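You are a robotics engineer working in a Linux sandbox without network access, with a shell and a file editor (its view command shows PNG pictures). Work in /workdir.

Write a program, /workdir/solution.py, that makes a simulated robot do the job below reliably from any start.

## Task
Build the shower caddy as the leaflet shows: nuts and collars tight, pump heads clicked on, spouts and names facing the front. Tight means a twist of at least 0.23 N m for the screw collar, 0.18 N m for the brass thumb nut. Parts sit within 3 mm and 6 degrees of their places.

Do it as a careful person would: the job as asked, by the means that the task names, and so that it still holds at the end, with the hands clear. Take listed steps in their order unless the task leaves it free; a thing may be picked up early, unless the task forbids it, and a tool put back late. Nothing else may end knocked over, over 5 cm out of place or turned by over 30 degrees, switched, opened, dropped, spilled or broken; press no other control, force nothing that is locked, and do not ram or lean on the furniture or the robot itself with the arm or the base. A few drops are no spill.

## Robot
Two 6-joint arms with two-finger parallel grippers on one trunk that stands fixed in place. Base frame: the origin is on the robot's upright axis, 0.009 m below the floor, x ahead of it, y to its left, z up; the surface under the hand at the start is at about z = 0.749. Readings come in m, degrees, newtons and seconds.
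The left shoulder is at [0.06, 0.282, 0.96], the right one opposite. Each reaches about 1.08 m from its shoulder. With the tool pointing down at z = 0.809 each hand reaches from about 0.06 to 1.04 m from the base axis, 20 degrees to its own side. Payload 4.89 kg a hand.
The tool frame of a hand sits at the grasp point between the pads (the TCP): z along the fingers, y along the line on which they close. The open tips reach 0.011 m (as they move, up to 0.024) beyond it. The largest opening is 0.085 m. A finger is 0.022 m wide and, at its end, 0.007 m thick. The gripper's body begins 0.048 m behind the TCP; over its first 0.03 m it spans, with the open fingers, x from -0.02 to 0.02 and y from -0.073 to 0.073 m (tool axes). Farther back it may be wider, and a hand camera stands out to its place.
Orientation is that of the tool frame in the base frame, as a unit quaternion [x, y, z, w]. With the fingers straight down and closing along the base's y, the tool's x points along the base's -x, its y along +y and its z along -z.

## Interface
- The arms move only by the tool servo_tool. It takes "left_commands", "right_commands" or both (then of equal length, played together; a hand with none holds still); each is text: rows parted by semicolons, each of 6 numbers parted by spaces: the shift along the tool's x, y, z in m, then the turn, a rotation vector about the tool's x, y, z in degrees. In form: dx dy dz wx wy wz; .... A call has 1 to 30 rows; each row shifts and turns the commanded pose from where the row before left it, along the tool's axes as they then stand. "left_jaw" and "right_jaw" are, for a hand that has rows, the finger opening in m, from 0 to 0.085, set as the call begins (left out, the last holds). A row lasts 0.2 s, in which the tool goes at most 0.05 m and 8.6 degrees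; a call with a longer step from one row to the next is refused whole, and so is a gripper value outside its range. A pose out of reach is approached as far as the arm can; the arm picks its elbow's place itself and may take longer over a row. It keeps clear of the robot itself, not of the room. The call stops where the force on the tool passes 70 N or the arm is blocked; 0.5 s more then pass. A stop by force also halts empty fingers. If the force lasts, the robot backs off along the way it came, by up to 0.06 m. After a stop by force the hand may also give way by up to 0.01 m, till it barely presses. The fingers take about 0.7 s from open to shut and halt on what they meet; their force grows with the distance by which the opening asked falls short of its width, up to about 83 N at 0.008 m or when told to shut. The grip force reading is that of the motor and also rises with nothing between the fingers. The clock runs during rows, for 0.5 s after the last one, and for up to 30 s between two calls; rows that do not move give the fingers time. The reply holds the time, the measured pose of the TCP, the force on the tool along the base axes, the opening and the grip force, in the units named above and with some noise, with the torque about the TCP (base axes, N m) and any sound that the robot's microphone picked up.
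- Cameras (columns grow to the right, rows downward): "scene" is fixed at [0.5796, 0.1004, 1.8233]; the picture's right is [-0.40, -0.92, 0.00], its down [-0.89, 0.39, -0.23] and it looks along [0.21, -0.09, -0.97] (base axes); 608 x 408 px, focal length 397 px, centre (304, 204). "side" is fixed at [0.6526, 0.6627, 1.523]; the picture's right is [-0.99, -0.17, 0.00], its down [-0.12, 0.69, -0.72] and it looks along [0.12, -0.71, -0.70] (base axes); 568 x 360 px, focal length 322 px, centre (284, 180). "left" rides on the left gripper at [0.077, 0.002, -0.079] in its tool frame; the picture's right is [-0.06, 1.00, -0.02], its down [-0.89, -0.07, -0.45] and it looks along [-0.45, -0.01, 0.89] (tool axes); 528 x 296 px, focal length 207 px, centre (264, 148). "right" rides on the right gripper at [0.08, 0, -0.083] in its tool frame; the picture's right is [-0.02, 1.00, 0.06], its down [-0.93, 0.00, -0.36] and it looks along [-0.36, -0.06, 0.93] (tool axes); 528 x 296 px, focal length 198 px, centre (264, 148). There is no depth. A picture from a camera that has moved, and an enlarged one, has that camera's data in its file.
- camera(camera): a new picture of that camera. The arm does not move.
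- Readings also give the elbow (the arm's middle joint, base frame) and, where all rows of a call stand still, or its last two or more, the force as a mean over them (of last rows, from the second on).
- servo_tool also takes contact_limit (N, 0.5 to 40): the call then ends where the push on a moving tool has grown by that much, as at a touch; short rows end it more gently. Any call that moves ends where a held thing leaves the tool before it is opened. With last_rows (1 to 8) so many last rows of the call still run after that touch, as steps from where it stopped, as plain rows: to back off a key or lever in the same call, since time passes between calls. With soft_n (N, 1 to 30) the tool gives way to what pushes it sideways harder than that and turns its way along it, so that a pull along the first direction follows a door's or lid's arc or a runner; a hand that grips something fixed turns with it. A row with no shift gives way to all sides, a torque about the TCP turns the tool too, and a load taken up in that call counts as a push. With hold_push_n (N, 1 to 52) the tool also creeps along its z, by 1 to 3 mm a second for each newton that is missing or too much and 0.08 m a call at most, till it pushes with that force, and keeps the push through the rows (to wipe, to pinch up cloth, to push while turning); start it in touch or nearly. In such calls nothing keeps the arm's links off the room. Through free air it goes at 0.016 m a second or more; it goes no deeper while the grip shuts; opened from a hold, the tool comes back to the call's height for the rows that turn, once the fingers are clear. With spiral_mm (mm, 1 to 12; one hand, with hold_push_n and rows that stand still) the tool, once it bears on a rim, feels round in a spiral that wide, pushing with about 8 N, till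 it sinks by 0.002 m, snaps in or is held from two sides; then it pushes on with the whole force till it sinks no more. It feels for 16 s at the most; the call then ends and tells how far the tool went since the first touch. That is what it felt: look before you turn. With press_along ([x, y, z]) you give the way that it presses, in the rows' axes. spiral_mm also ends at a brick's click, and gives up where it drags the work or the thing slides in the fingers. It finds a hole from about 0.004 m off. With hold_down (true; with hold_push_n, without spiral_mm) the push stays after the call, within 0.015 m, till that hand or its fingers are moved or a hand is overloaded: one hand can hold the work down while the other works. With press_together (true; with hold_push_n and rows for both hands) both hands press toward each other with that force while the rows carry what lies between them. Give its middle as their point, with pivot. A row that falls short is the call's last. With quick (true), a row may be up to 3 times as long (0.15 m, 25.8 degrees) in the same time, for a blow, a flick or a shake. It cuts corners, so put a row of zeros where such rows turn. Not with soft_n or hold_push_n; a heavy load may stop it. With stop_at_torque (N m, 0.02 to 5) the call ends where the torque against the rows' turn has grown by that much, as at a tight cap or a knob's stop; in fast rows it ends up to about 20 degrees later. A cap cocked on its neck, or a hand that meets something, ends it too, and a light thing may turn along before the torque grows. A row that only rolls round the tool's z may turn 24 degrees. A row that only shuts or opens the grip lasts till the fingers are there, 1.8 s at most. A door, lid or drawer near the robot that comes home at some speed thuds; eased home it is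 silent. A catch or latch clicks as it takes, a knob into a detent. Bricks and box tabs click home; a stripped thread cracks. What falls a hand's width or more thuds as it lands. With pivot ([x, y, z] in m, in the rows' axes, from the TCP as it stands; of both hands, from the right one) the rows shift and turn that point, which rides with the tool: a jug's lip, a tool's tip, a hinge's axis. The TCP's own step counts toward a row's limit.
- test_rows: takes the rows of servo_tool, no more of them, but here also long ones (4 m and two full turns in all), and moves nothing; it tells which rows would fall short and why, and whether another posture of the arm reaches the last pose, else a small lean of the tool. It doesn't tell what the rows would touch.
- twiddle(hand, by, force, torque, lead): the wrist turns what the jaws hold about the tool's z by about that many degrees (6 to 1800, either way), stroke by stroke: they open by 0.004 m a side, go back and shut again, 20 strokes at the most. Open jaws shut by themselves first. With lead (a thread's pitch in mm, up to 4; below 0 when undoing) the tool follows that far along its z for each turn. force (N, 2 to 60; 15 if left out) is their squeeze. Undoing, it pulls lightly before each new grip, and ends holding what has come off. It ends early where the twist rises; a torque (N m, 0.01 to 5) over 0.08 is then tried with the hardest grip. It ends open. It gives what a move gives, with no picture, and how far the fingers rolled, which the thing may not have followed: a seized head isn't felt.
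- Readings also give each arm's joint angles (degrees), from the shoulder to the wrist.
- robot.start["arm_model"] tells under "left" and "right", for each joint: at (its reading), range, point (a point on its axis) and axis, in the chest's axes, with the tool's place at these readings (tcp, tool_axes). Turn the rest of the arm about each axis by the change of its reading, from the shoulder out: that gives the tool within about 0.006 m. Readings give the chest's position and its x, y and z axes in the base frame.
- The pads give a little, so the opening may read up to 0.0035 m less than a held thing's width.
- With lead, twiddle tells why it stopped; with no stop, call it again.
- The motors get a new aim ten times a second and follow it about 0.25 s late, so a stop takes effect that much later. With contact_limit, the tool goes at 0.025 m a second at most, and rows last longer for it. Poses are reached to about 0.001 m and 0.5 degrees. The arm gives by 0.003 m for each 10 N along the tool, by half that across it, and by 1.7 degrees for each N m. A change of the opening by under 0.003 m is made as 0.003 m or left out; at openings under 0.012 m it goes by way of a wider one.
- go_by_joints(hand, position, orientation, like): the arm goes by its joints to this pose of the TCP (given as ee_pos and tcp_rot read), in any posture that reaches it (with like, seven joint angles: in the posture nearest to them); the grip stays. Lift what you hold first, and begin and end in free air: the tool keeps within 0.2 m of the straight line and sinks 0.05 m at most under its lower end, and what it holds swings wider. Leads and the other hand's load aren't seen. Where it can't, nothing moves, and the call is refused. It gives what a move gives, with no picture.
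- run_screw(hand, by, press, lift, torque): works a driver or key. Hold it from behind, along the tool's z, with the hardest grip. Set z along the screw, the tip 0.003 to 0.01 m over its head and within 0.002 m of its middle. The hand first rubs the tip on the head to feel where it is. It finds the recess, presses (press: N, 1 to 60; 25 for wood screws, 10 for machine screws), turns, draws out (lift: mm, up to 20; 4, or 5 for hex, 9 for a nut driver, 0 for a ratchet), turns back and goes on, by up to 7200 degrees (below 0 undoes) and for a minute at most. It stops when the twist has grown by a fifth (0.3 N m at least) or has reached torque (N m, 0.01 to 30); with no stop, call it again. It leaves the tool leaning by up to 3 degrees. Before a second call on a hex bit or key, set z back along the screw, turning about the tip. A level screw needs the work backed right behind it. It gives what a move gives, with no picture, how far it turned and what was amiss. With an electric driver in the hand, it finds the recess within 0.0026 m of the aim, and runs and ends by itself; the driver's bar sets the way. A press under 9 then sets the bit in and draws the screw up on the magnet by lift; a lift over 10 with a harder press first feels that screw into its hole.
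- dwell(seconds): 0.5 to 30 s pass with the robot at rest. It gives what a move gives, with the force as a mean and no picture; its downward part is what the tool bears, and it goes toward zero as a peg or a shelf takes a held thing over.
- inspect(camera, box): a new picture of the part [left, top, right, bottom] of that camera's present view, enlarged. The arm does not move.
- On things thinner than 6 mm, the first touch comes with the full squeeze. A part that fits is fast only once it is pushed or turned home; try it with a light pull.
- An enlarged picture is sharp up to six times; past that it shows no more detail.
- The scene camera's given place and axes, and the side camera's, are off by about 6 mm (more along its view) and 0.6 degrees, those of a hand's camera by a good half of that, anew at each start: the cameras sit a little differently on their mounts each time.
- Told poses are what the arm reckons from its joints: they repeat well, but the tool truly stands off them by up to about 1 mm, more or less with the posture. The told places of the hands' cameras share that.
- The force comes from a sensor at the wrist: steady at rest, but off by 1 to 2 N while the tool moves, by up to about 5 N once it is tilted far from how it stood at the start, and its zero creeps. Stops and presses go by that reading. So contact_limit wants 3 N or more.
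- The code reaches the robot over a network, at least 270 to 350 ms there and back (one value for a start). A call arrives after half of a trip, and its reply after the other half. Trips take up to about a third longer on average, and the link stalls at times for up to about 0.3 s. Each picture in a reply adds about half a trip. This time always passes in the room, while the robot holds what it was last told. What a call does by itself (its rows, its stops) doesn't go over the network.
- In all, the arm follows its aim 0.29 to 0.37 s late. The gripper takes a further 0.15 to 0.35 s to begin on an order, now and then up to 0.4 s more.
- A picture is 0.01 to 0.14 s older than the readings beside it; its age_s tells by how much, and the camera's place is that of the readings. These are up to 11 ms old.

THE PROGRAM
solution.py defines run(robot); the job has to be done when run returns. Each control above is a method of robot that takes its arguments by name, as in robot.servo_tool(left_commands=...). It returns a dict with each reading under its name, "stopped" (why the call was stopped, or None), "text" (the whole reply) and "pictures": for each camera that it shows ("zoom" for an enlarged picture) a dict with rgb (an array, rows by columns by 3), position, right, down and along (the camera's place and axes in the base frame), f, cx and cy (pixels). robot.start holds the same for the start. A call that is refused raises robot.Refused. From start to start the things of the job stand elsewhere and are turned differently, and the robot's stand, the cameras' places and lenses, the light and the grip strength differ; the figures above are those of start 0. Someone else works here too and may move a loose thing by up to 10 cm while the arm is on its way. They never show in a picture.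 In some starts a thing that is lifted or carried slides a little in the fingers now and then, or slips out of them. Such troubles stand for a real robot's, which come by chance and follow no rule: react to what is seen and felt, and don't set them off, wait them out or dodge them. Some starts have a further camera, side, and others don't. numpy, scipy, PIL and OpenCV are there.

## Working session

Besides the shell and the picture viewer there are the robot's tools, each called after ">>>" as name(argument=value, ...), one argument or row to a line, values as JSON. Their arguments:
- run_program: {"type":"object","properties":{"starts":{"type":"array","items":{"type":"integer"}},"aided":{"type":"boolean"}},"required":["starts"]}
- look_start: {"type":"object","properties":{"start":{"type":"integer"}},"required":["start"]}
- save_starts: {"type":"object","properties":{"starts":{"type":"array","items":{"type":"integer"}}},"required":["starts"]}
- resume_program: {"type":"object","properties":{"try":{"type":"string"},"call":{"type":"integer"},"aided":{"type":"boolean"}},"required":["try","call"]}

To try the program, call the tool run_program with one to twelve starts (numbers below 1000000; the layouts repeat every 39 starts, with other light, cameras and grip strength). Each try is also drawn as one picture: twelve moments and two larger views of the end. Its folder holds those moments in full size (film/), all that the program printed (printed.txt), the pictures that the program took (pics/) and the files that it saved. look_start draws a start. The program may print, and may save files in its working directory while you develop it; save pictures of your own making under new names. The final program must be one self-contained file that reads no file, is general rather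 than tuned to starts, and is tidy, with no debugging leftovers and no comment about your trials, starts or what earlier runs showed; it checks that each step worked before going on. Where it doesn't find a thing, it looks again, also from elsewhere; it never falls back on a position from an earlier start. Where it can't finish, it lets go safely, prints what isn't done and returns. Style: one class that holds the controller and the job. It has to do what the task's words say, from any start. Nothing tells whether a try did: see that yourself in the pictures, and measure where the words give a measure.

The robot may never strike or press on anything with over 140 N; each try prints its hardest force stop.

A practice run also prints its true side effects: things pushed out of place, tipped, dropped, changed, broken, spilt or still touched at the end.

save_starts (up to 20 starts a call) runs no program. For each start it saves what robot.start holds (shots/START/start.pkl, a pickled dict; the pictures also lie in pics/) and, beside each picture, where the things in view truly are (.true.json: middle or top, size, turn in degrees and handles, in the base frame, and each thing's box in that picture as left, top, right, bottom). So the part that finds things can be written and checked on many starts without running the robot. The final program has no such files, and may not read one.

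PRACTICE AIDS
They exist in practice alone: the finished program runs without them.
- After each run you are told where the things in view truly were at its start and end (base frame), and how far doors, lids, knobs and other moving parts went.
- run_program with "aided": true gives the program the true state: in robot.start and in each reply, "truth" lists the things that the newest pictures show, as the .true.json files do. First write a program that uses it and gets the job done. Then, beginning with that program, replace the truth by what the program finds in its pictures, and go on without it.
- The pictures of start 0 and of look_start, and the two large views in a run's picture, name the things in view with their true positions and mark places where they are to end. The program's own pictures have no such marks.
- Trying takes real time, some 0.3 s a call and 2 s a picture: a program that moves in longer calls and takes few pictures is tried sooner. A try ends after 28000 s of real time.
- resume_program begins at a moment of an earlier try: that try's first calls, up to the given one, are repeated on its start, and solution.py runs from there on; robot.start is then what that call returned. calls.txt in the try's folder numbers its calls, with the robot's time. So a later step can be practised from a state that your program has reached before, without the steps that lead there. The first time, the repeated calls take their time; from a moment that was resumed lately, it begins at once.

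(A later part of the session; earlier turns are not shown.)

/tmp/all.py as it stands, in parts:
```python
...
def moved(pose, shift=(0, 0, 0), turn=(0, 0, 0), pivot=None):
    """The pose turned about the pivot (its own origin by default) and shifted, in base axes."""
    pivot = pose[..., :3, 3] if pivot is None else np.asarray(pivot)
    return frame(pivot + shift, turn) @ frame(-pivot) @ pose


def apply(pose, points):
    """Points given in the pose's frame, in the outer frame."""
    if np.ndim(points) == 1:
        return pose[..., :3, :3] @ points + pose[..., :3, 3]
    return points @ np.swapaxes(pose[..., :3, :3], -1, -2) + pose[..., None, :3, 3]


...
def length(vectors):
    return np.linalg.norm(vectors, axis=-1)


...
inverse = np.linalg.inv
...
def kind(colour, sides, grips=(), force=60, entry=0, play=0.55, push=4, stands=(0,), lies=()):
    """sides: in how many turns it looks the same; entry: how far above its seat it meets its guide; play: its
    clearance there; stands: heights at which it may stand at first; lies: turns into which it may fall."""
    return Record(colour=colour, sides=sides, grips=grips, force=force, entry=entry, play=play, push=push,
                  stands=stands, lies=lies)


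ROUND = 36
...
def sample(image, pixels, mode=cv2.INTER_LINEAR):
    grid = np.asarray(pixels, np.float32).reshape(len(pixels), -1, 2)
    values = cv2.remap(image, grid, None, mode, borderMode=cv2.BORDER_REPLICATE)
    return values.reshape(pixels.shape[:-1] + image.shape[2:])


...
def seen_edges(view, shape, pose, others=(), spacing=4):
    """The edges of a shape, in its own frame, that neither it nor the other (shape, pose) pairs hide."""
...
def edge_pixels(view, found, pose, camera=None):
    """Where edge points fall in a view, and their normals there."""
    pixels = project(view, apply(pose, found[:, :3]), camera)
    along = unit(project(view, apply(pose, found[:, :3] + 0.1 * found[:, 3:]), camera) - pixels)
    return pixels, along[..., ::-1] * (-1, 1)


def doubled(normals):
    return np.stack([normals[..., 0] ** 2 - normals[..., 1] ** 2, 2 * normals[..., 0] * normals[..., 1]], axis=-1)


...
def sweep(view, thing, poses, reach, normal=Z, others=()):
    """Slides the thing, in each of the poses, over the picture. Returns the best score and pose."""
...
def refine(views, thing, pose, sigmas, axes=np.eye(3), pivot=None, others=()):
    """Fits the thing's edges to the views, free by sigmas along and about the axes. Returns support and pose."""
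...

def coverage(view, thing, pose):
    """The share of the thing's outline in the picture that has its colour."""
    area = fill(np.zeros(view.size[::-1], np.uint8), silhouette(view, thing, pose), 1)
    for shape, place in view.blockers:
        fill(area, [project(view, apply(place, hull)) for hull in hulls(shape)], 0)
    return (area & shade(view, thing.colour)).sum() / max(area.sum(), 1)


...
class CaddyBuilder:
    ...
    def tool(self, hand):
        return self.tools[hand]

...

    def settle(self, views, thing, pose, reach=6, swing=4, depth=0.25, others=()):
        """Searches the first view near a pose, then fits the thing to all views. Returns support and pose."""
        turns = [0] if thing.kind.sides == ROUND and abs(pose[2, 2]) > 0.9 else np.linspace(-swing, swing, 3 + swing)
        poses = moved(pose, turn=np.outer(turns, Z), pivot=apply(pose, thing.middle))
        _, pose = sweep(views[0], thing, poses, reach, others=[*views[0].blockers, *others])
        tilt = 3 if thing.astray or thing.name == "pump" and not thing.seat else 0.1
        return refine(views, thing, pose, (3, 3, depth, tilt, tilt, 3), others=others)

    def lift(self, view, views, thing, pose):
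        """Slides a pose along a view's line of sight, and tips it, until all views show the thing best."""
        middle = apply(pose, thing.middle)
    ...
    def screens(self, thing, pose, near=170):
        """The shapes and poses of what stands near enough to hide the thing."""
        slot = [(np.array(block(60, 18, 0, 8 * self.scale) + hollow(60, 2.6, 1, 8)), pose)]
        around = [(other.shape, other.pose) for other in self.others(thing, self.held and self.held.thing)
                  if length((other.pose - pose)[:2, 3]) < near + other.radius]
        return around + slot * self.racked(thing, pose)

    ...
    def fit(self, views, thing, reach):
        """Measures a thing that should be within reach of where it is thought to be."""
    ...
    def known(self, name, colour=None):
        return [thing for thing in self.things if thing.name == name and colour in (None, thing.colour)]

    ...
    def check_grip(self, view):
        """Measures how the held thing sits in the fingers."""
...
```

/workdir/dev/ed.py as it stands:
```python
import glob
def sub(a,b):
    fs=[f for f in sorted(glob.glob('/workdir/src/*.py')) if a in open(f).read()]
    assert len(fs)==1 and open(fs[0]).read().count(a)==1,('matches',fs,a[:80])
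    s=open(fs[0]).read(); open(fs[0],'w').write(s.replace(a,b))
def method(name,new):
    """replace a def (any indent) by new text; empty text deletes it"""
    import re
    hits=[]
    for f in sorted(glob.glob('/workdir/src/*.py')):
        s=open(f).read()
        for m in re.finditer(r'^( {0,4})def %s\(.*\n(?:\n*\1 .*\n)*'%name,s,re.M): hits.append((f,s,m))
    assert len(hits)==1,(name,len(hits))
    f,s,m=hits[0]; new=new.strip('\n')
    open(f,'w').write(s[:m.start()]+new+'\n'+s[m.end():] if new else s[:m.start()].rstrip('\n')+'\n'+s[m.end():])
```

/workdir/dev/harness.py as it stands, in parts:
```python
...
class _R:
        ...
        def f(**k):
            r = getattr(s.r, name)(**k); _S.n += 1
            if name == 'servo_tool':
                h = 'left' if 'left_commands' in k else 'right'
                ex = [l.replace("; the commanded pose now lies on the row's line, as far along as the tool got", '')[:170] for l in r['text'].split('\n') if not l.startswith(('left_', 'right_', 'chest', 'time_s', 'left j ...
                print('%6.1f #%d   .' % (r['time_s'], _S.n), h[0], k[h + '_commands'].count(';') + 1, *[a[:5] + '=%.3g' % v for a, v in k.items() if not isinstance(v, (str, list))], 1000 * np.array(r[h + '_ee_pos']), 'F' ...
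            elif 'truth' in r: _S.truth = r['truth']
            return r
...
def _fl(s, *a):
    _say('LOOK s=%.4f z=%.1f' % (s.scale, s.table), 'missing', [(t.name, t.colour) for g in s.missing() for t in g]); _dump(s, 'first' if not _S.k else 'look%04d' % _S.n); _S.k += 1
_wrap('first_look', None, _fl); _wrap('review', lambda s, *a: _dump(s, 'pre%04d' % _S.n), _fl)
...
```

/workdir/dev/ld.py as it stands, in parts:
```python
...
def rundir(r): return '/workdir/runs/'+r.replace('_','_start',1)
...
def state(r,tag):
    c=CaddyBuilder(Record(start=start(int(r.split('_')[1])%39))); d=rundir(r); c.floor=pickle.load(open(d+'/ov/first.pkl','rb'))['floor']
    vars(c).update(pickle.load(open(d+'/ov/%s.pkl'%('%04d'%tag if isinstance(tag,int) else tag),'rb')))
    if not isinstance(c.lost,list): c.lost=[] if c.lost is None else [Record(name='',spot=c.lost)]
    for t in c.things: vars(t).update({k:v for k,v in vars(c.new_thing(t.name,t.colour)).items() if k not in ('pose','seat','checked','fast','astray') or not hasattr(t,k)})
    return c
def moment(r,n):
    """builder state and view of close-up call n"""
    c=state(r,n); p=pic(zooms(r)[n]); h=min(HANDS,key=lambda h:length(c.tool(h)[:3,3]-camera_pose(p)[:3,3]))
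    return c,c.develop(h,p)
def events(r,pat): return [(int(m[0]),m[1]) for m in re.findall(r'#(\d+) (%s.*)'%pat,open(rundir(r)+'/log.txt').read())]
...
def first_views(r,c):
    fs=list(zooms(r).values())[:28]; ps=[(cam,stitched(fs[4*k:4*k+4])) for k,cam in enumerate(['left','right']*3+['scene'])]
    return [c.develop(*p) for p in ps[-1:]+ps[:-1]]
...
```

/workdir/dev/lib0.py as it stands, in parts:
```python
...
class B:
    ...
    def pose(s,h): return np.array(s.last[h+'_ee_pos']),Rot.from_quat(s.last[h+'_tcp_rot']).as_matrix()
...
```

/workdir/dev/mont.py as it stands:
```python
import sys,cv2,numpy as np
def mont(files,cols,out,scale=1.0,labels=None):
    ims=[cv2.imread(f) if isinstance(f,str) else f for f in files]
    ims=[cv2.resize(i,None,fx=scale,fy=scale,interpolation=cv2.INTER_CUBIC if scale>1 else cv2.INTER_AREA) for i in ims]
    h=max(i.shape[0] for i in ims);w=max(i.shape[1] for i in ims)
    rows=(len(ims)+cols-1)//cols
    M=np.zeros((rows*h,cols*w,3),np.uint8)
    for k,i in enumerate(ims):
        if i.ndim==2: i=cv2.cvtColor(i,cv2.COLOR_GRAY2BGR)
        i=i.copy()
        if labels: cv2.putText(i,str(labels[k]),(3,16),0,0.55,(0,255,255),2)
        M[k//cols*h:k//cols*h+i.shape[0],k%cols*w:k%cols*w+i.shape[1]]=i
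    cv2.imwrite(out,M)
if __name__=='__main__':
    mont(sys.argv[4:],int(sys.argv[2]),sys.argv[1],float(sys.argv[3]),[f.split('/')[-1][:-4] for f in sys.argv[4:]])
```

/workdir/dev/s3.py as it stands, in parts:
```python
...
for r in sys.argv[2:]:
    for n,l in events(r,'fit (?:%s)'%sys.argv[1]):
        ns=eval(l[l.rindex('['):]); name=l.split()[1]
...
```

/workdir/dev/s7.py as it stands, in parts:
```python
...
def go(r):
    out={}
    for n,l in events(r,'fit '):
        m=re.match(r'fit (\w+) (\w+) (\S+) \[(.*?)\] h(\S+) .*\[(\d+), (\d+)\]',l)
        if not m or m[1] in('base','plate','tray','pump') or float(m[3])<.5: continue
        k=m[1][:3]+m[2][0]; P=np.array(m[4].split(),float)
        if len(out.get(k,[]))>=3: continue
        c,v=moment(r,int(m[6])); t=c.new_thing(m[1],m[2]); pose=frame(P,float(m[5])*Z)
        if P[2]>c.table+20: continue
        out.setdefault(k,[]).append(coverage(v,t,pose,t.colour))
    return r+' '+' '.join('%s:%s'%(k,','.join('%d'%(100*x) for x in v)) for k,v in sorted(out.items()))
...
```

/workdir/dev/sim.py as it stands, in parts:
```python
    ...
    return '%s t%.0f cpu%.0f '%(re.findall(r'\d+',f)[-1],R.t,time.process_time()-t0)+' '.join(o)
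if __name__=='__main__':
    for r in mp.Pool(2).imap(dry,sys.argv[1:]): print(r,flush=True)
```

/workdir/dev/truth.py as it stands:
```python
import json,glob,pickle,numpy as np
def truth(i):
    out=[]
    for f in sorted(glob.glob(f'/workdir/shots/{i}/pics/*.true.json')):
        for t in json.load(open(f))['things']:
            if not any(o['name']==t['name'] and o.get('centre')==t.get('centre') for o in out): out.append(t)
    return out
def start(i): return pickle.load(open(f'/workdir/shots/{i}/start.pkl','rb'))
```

```bash
cd /workdir/dev && cat > p13.py <<'E'
from ed import *
method('settle','''
    def settle(self, views, thing, pose, reach=6, swing=4, depth=0.25, others=()):
        """Searches one or two views near a pose, then fits the thing to all views. Returns support and pose."""
        turns = [0] if thing.kind.sides == ROUND and abs(pose[2, 2]) > 0.9 else np.linspace(-swing, swing, 3 + swing)
        poses = moved(pose, turn=np.outer(turns, Z), pivot=apply(pose, thing.middle))
        starts = [sweep(view, thing, poses, reach, others=[*view.blockers, *others])[1] for view in views[:2]]
        tilt = 3 if thing.astray or thing.name == "pump" and not thing.seat else 0.1
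        return max((refine(views, thing, start, (3, 3, depth, tilt, tilt, 3), others=others)
                    for start in starts + [pose] * (len(views) == 2)), key=lambda fit: fit[0])
''')
sub('''def coverage(view, thing, pose):''','''def weakest(views, thing, pose, others):
    """The support of the thing's edges in that direction in which they have the least."""
    shown, expected = np.zeros((2, 2)), np.eye(2)
    for view in views:
        pixels, normals = edge_pixels(view, seen_edges(view, thing.shape, pose, [*view.blockers, *others]), pose)
        if len(pixels):
            shown += normals.T * (sample(view.grain, pixels) * doubled(normals)).sum(1) @ normals
            expected += normals.T @ normals
    return np.linalg.eigvals(inverse(expected) @ shown).real.min()


def coverage(view, thing, pose):''')
E
python3 p13.py; cat > ft.py <<'E'
# replays logged fits offline: ft.py pattern runs
from ld import *
import multiprocessing as mp
def go(r):
    out=[]; k=0; t0=time.process_time()
    for n,l in events(r,'fit (?:%s)'%sys.argv[1]):
        ns=json.loads(l[l.rindex('['):]); w=l.split(); at=np.array(re.search(r'\[(.*?)\]',l)[1].split(),float)
        c,_=moment(r,max(ns)); V=[moment(r,m)[1] for m in ns]; t=min(c.known(w[1]),key=lambda t:length(t.pose[:3,3]-at)); was=t.pose
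        if c.held:
            c.check_grip(V[0])
            for v in V: v.blockers.append((c.held.thing.shape,v.tool@c.held.offset))
        try: c.fit(V,t,6 if t.seat or t is c.base else 14)
        except RuntimeError: out.append('%d %s lost'%(n,w[1])); continue
        k+=1; d=t.pose[:3,3]-at
        if length(d[:2])>(1 if t.seat or t.name!='pump' else 3): out.append('%d %s old %s new %s'%(n,w[1],at-was[:3,3],(t.pose-was)[:3,3]))
    return '%s n%d cpu%.0f '%(r,k,time.process_time()-t0)+'; '.join(out)
if __name__=='__main__':
    np.set_printoptions(precision=1)
    for o in mp.Pool(2).imap(go,sys.argv[2:]): print(o,flush=True)
E
python3 ft.py 'pump|bottle' 024_27 021_21 021_23 021_33 019_13 019_14; cat > d3.py <<'E'
from ld import *
import multiprocessing as mp
def go(r):
    o=[]; looks=sorted(int(f[-8:-4]) for f in glob.glob(rundir(r)+'/ov/look*.pkl'))
    for n,l in events(r,'EXAM'):
        if 'None' in l: continue
        ns=json.loads(l[l.rindex('['):]); m=re.search(r'-> (\w+) (\S+) \[(.*?)\]',l); c2=state(r,'look%04d'%min(k for k in looks if k>=n)); t=min(c2.known(m[1]),key=lambda t:length(t.pose[:3,3]-np.array(m[3].split(),float)))
        c,_=moment(r,max(ns)); V=[moment(r,k)[1] for k in ns]
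        o.append('%s%s/%.2f'%(t.name[:3],m[2][1:],weakest(V,t,t.pose,c.screens(t,t.pose))))
    return ' '.join(o)
for o in mp.Pool(2).imap(go,['024_20','024_22','024_26','024_27']): print(o.replace('/0.','/.'))
E
python3 d3.py; grep -h -A12 "grip head" ../runs/0{19,21,24}_*/log.txt | grep "SEEK True" | sed -E 's/.*True \[ *\S+ +\S+ +([^] ]+).*/\1/' | tr '\n' ' '
```

```text
024_27 n15 cpu6 940 pump old [-5.7  0.2 -0.7] new [-0.4  0.1 -0.2]
021_21 n21 cpu8 
021_23 n21 cpu8 
021_33 n21 cpu8 
019_13 n21 cpu8 
019_14 n21 cpu9 
nam.77/.72 nam.93/.85 nam.92/.85 bot.86/.80 nam.93/.89 bot.90/.84 nut.85/.78 nut.47/-0.18 nut.51/-0.17 pum.71/.59 nut.45/-0.16 pum.70/.44 nut.47/-0.17 col.72/.64 nut.47/-0.22 col.73/.65 nut.51/-0.17 hea.81/.67 nut.49/-0.21 hea.82/.67 nut.51/-0.16
nam.93/.90 nam.82/.71 bot.78/.67 col.76/.68 hea.67/.65 bot.88/.83 nut.58/-0.25 nut.86/.81 nut.50/-0.26 nut.60/-0.15 nut.47/-0.21 pum.80/.74 nut.52/-0.26 pum.77/.72 nut.55/-0.23 col.78/.73 nut.61/-0.26 hea.67/.62
nam.69/.62 nam.84/.74 bot.82/.73 hea.66/.60 bot.86/.77 hea.79/.75 nut.82/.76 nut.85/.79 nut.82/.76 pum.77/.73 col.63/.58 col.82/.76
nam.83/.67 nam.95/.88 nam.94/.88 bot.75/.59 bot.79/.71 nam.94/.86 bot.79/.70 nut.85/.77 nut.65/.52 nut.65/.53 pum.68/.63 nut.65/.52 pum.74/.57 pum.68/.60 pum.68/.60 pum.68/.62 col.70/.66 hea.73/.71
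1.7 1.6 1. -0.3 -0.5 0. 0.9 0.1 0.1 1.7 1.1 0.1 1.5 2.2 1.6 1.4 0.8 0.2 1.7 0.4 0.2 1.4 1.5 1. 1.7 1.1 
```

```bash
cd /workdir/dev && cat > d4.py <<'E'
from ld import *
import multiprocessing as mp, collections
def go(r):
    D=collections.defaultdict(list)
    c=state(r,'first'); V=first_views(r,c)
    for t in c.things: D['S'+t.name].append(weakest(V,t,t.pose,c.screens(t,t.pose)))
    for n,l in events(r,'fit '):
        if n>900: break
        ns=json.loads(l[l.rindex('['):]); w=l.split(); at=np.array(re.search(r'\[(.*?)\]',l)[1].split(),float)
        try: c,_=moment(r,max(ns)); V=[moment(r,m)[1] for m in ns]
        except: continue
        t=min(c.known(w[1]),key=lambda t:length(t.pose[:3,3]-at))
        if c.held:
            for v in V: v.blockers.append((c.held.thing.shape,v.tool@c.held.offset))
        cl,P=c.settle(V,t,t.pose,6 if t.seat else 14,4,2,c.screens(t,t.pose))
        D[t.name+('H' if c.held else '*' if t.seat else '')].append(weakest(V,t,P,c.screens(t,P)))
    return D
A=collections.defaultdict(list)
for D in mp.Pool(2).imap(go,['021_21','021_23','019_13','019_14','020_8','020_9']):
    for k in D: A[k]+=D[k]
for k in sorted(A): print(k,len(A[k]),np.sort(A[k])[:3],end='; ')
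E
time python3 d4.py
```

```text
Sbase 6 [0.56 0.58 0.61]; Sbottle 18 [0.51 0.53 0.62]; Scollar 18 [0.58 0.71 0.72]; Shead 18 [0.47 0.55 0.56]; Sname 18 [0.08 0.12 0.22]; Snut 12 [0.67 0.7  0.73]; Splate 6 [0.72 0.75 0.8 ]; Spump 18 [0.33 0.48 0.51]; Srack 6 [0.52 0.69 0.71]; Stray 6 [0.69 0.76 0.79]; base 11 [0.13 0.26 0.66]; baseH 38 [0.23 0.35 0.35]; bottle 12 [0.66 0.68 0.74]; bottle* 12 [0.63 0.63 0.65]; bottleH 12 [0.71 0.71 0.74]; collar 14 [0.72 0.77 0.77]; collar* 36 [0.62 0.62 0.63]; head 14 [0.67 0.71 0.72]; head* 12 [0.36 0.53 0.57]; name 30 [0.48 0.54 0.55]; name* 12 [0.42 0.5  0.51]; nut 9 [-0.04  0.76  0.77]; nut* 24 [0.61 0.71 0.72]; plate 4 [0.9  0.91 0.92]; plate* 4 [0.69 0.79 0.8 ]; plateH 8 [0.09 0.42 0.45]; pump 12 [0.62 0.64 0.67]; pump* 12 [0.47 0.48 0.55]; pumpH 24 [0.29 0.35 0.37]; tray 5 [0.8  0.82 0.88]; tray* 4 [0.75 0.79 0.86]; 
real	1m17.550s
user	2m27.915s
sys	0m1.389s
```

```bash
cd /workdir && wc -l src/*.py && cat dev/mk.sh && cat dev/ed.py
```

```text
   207 src/a_geometry.py
   101 src/b_parts.py
   257 src/c_vision.py
   171 src/d_plan.py
   511 src/e_look.py
   461 src/f_move.py
   236 src/g_job.py
  1944 total
#!/bin/bash
# dev build: solution.py = src + harness (+ optional extra line)
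cd /workdir; cat src/*.py dev/harness.py > solution.py; echo "$1" >> solution.py; python3 -m py_compile solution.py
import glob
def sub(a,b):
    fs=[f for f in sorted(glob.glob('/workdir/src/*.py')) if a in open(f).read()]
    assert len(fs)==1 and open(fs[0]).read().count(a)==1,('matches',fs,a[:80])
    s=open(fs[0]).read(); open(fs[0],'w').write(s.replace(a,b))
def method(name,new):
    """replace a def (any indent) by new text; empty text deletes it"""
    import re
    hits=[]
    for f in sorted(glob.glob('/workdir/src/*.py')):
        s=open(f).read()
        for m in re.finditer(r'^( {0,4})def %s\(.*\n(?:\n*\1 .*\n)*'%name,s,re.M): hits.append((f,s,m))
    assert len(hits)==1,(name,len(hits))
    f,s,m=hits[0]; new=new.strip('\n')
    open(f,'w').write(s[:m.start()]+new+'\n'+s[m.end():] if new else s[:m.start()].rstrip('\n')+'\n'+s[m.end():])
```

```bash
cd /workdir && cat src/g_job.py
```

```text
    # ------------------------------------------------------------ bringing the base within reach

    def awkwardness(self, poses):
        """How hard it is to build on the base in each of these poses, or to turn it round first."""
        points = apply(poses, self.scale * np.array([(0, 0, 0), *((x, ROW, 0) for x in COLUMNS)]))[..., :2]
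        left, right = (np.maximum(length(points - (60, 420 * side)) - 880, 0) for side in HANDS.values())
        askew = abs(wrap(heading(poses) + 90))
        building = (0.4 * left + 0.6 * right)[..., 1:].mean(-1) + np.maximum(askew - 15, 0) / 2
        turning = 300 + 8 * np.maximum(np.minimum(left, right)[..., 0] - 16, 0)
        return np.where(askew > 45, turning, building)

    def distance_from_caddy(self, poses, thing):
        """How far a thing lies from the built caddy in each of these poses."""
        return distance(self.new_thing("caddy").shape, apply(inverse(poses) @ thing.pose, skin(thing.shape, 40))).min(-1)

    def base_goals(self):
        """Some poses that it is worth moving the base to, the best first."""
        base, movable = self.base, [thing for thing in self.things if thing.name in self.MOVABLE]
        headings = np.r_[-125:-54:7, heading(base.pose) + np.arange(-14, 15, 7)]
        x, y, turn = (grid.ravel() for grid in np.meshgrid(range(660, 1000, 8), range(-220, 261, 20), headings))
        goals = frame(np.c_[x, y, 0 * x + self.table], np.outer(turn, Z))
        chart, sole = self.charts(base, *movable)[20], underside(base.shape[:1])
        for points in (sole[::9], sole):
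            borne = np.all(self.floor[cells(apply(goals, 0.7 * points))] > self.table - 1, axis=-1)
            goals = goals[borne & (headroom(chart, apply(goals, points)) > -1)]
        lifted = headroom(self.floor, apply((goals + base.pose) / 2, sole)) < -1
        at_edge = self.floor[cells(apply(goals, 1.8 * sole))].min(-1) < self.table - 1
        effort = 0.1 * length((goals - base.pose)[:, :2, 3]) + 30 * lifted
        effort += 20 * sum(self.distance_from_caddy(goals, thing) < 20 for thing in movable)
        gains = self.awkwardness(base.pose) - self.awkwardness(goals) - effort
        goals = goals[gains > 12][np.argsort((30 * at_edge - gains)[gains > 12])]
        return goals[np.unique(np.geomspace(1, len(goals), 80).astype(int) - 1)] if len(goals) else []

    def in_the_way(self, caddy):
        """The parts that a planned caddy would cover or keep the hands from."""
        gaps = [(thing, self.distance_from_caddy(caddy.pose, thing)) for thing in self.others(self.base)]
        return [thing for thing, gap in gaps if gap < 15 or gap < 90 and thing.kind.grips and not self.options(
            thing, thing.pose, self.charts(self.base, thing, planned=[caddy]), self.APPROACH + 4)]

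    def base_plans(self, goal, charts):
        """Plans that bring the base to a pose: for both hands at its posts or, to turn it round, for one at its middle."""
        picks, places = (self.options(self.base, pose, charts, self.APPROACH) for pose in (self.base.pose, goal))
        middle, *posts = self.base.kind.grips
        if length(turn_between(self.base.pose, goal)) > 70:
            return [pair({key: pick for key, pick in picks.items() if pick[1].hold is middle and pick[1].cost < 6}, places)]
        posts.sort(key=lambda post: -apply(goal, post.point)[1])
        return [pair({key: pick for key, pick in picks.items() if key[0] == hand and pick[1].hold is post}, places)
                for hand, post in zip(HANDS, posts)]

    def base_move(self):
        """The best move of the base that can be made: where to, with what out of the way, how and how high."""
        caddy, charts = self.new_thing("caddy"), self.charts(self.base)
        for caddy.pose in self.base_goals():
            way = np.array(straight(self.base.pose, caddy.pose, 5, 2))
            hurdle = -headroom(charts[2], apply(way, underside(self.base.shape[:1]))).min()
            in_the_way = self.in_the_way(caddy)
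            if all(thing.name in self.MOVABLE for thing in in_the_way):
                plans = self.base_plans(caddy.pose, charts)
                if all(plans) and (hurdle < 40 or len(plans) == 1):
                    return Record(caddy=caddy, in_the_way=in_the_way, plans=plans, lift=(hurdle + 25) * (hurdle > 2))
        return None

    def set_aside(self, thing, *planned):
        picks = self.picks(thing)
        stop, plan = self.stopover(thing, picks, picks, planned)
        self.reach_for(thing, plan)
        self.take(thing, plan)
        self.put_down(stop)

    def haul(self, goal, plans, lift):
        """Slides or carries the base to a pose with a hand at each post."""
        base, holds, width = self.base, {plan.hand: plan.pick.pose for plan in plans}, plans[0].pick.width

        def ways(poses):
            return {hand: np.array(poses) @ holds[hand] for hand in HANDS}

        above = moved(base.pose, 55 * Z)
        self.lead_both({hand: self.path(hand, above @ holds[hand], 85) for hand in HANDS}, width + 2 * self.APPROACH)
        self.fit([self.close_up(hand, self.visible(base), 17) for hand in HANDS], base, 14)
        if self.lead_both(ways(straight(above, moved(base.pose, 52 * Z)) + straight(moved(base.pose, 52 * Z), base.pose, 4)),
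                          contact_limit=8):
            raise RuntimeError("the fingers met something beside the posts")
        self.play({hand: [STILL] for hand in HANDS}, 0)
        if any(abs(self.gap(hand) - width + 1) > 3.5 for hand in HANDS):
            raise RuntimeError("the posts are not between the fingers")
        holds = {hand: inverse(base.pose) @ self.tool(hand) for hand in HANDS}
        goal = moved(goal, (base.pose - goal)[2, 3] * Z)
        start, end = moved(base.pose, (lift + 2) * Z), moved(goal, (lift + 2) * Z)
        try:
            self.lead_both(ways(straight(base.pose, start, 6) + straight(start, end, 10, 2)))
        finally:
            heights = {hand: (self.tool(hand) - goal @ holds[hand])[2, 3] for hand in HANDS}
            self.lead_both({hand: straight(self.tool(hand), moved(self.tool(hand), -min(heights.values()) * Z), 4)
                            for hand in HANDS})
        base.pose = goal
        self.play({hand: [STILL] for hand in HANDS}, width + 2 * self.APPROACH)
        self.lead_both(ways(straight(goal, moved(goal, 55 * Z), 20)))

    def turn_round(self, goal, plan):
        """Lifts the base by its middle, turns it where nothing tall is near, and sets it down in a pose."""
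        self.reach_for(self.base, plan)
        self.take(self.base, plan)
        tall = relief(self.floor, self.others(self.base)) > self.table + 45
        spots = frame(np.mgrid[-200:101:20, -100:101:20, :1].reshape(3, -1).T + goal[:3, 3])
        room = np.minimum(CELL * ndimage.distance_transform_edt(~tall)[cells(spots[:, :3, 3])], self.base.radius + 20)
        spot = spots[np.argmax(room - 0.1 * length((spots - goal)[:, :3, 3]))]
        for pose in (spot @ about(Z, heading(self.base.pose)), spot @ about(Z, heading(goal)), goal):
            self.carry(moved(pose, 60 * Z))
        self.steer(plan.hand, moved(goal, 15 * Z) @ inverse(self.held.offset))
        self.feel(plan.hand, moved(goal, -10 * Z) @ inverse(self.held.offset), 25, 4)
        self.base.pose = goal
        self.let_go(plan.hand, 30)

    def bring_base(self):
        """Moves the base until it faces the robot and both hands can work on it."""
        for _ in range(7):
            move = self.base_move()
            if not move:
                return
            for thing in move.in_the_way:
                self.set_aside(thing, move.caddy)
            if move.in_the_way:
                continue
            if len(move.plans) == 1:
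                self.turn_round(move.caddy.pose, *move.plans)
            else:
                self.haul(move.caddy.pose, move.plans, move.lift)
            self.follow_caddy(move.plans[0].hand, self.base.pose[:3, 3])

    # ------------------------------------------------------------ the steps

    def part_for(self, step):
        """The loose part for a step; like parts go to their seats in their order from left to right."""
        loose = sorted((thing for thing in self.known(step.name, step.colour) if not thing.seat),
                       key=lambda thing: -thing.pose[1, 3])
        if not loose:
            raise RuntimeError(f"no {step.name} is to be seen")
        return loose

    def make_room(self, thing):
        """Sets aside a loose part that keeps the hands from a thing."""
        loose = [other for other in self.others(thing) if other.name in self.MOVABLE and not other.seat]
        near = sorted(loose, key=lambda other: length((other.pose - thing.pose)[:2, 3]))[:4]
        for group in (group for count in (1, 2, 4) for group in itertools.combinations(near, count)):
            for other in group if self.picks(thing, *group) else ():
                if self.picks(other):
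                    berth = self.new_thing("caddy")
                    berth.pose = frame((*apply(thing.pose, thing.middle)[:2], self.table))
                    return self.set_aside(other, berth)
        self.lose(thing, thing.pose)
        raise RuntimeError(f"no hand can get at the {thing.name}")

    def deliver(self, step):
        """Takes a loose part to its seat, by way of the table where one grip will not do."""
        ways = []
        for rank, thing in enumerate(self.part_for(step)):
            picks, places = self.picks(thing), self.options(thing, self.seat(step), self.charts(thing), self.RELEASE)
            if thing.name in ("bottle", "head", "name"):
                places = {key: way for key, way in places.items() if way[1].hold.width == thing.kind.grips[0].width}
            plan = pair(picks, places)
            cost = (plan.cost + 15 * rank if plan else 1000) - 1000 * thing.astray if picks else 2000
            ways.append((cost, thing, plan, picks, places))
        _, thing, plan, picks, places = min(ways, key=lambda way: way[0])
        if not picks:
            return self.make_room(thing)
        if thing.name == "name" and not thing.checked:
            return self.read_name(thing)
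        stop, plan = (None, plan) if plan else self.stopover(thing, picks, places)
        self.reach_for(thing, plan)
        self.take(thing, plan)
        if stop is None:
            self.insert(step)
        else:
            self.put_down(stop)

    def install(self, step):
        for _ in range(7):
            thing = next((thing for thing in self.things if thing.seat is step), None)
            if thing:
                break
            self.deliver(step)
        else:
            raise RuntimeError(f"the {step.name} does not get to its seat")
        if step.pitch and not thing.fast:
            self.screw(thing)
        elif step.sink and not thing.fast:
            self.click_on(thing)
        step.done = True

    def next_step(self):
        """Of the like steps that are due, the first whose part a hand can get at."""
        left = [step for step in self.steps if not step.done]
        return max((step for step in left if step.name == left[0].name), default=None, key=lambda step: any(
            not thing.seat and self.picks(thing) for thing in self.known(step.name, step.colour)))

    def persist(self, action, *arguments):
        """Does something; after a mishap it frees the hands, looks again and tries anew. Returns whether it is done."""
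        for attempt in range(self.TRIES):
            try:
                if attempt:
                    self.free_hands()
                if attempt and self.base:
                    self.review()
                action(*arguments)
                return True
            except (RuntimeError, self.robot.Refused) as mishap:
                print(f"Mishap: {mishap}")
        return False

    def free_hands(self):
        """Puts back what a hand still holds and lifts the hands clear."""
        if self.held and self.held.origin is not None:
            origin, self.held.origin = self.held.origin, None
            self.put_down(origin)
        self.held = None
        for hand in HANDS:
            if self.tool(hand)[2, 3] < self.table + 260:
                self.let_go(hand, 30)

    def withdraw(self):
        self.free_hands()
        self.station_both(*self.PARK)

    def build(self):
        if self.persist(self.first_look) and self.persist(self.bring_base):
            for step in iter(self.next_step, None):
                if not self.persist(self.install, step):
                    break
        self.persist(self.withdraw)
        left = [" ".join(filter(None, (step.colour, step.name))) for step in self.steps if not step.done]
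        print("Not done: " + ", ".join(left) if left else "The caddy is built.")


def run(robot):
    CaddyBuilder(robot).build()
```

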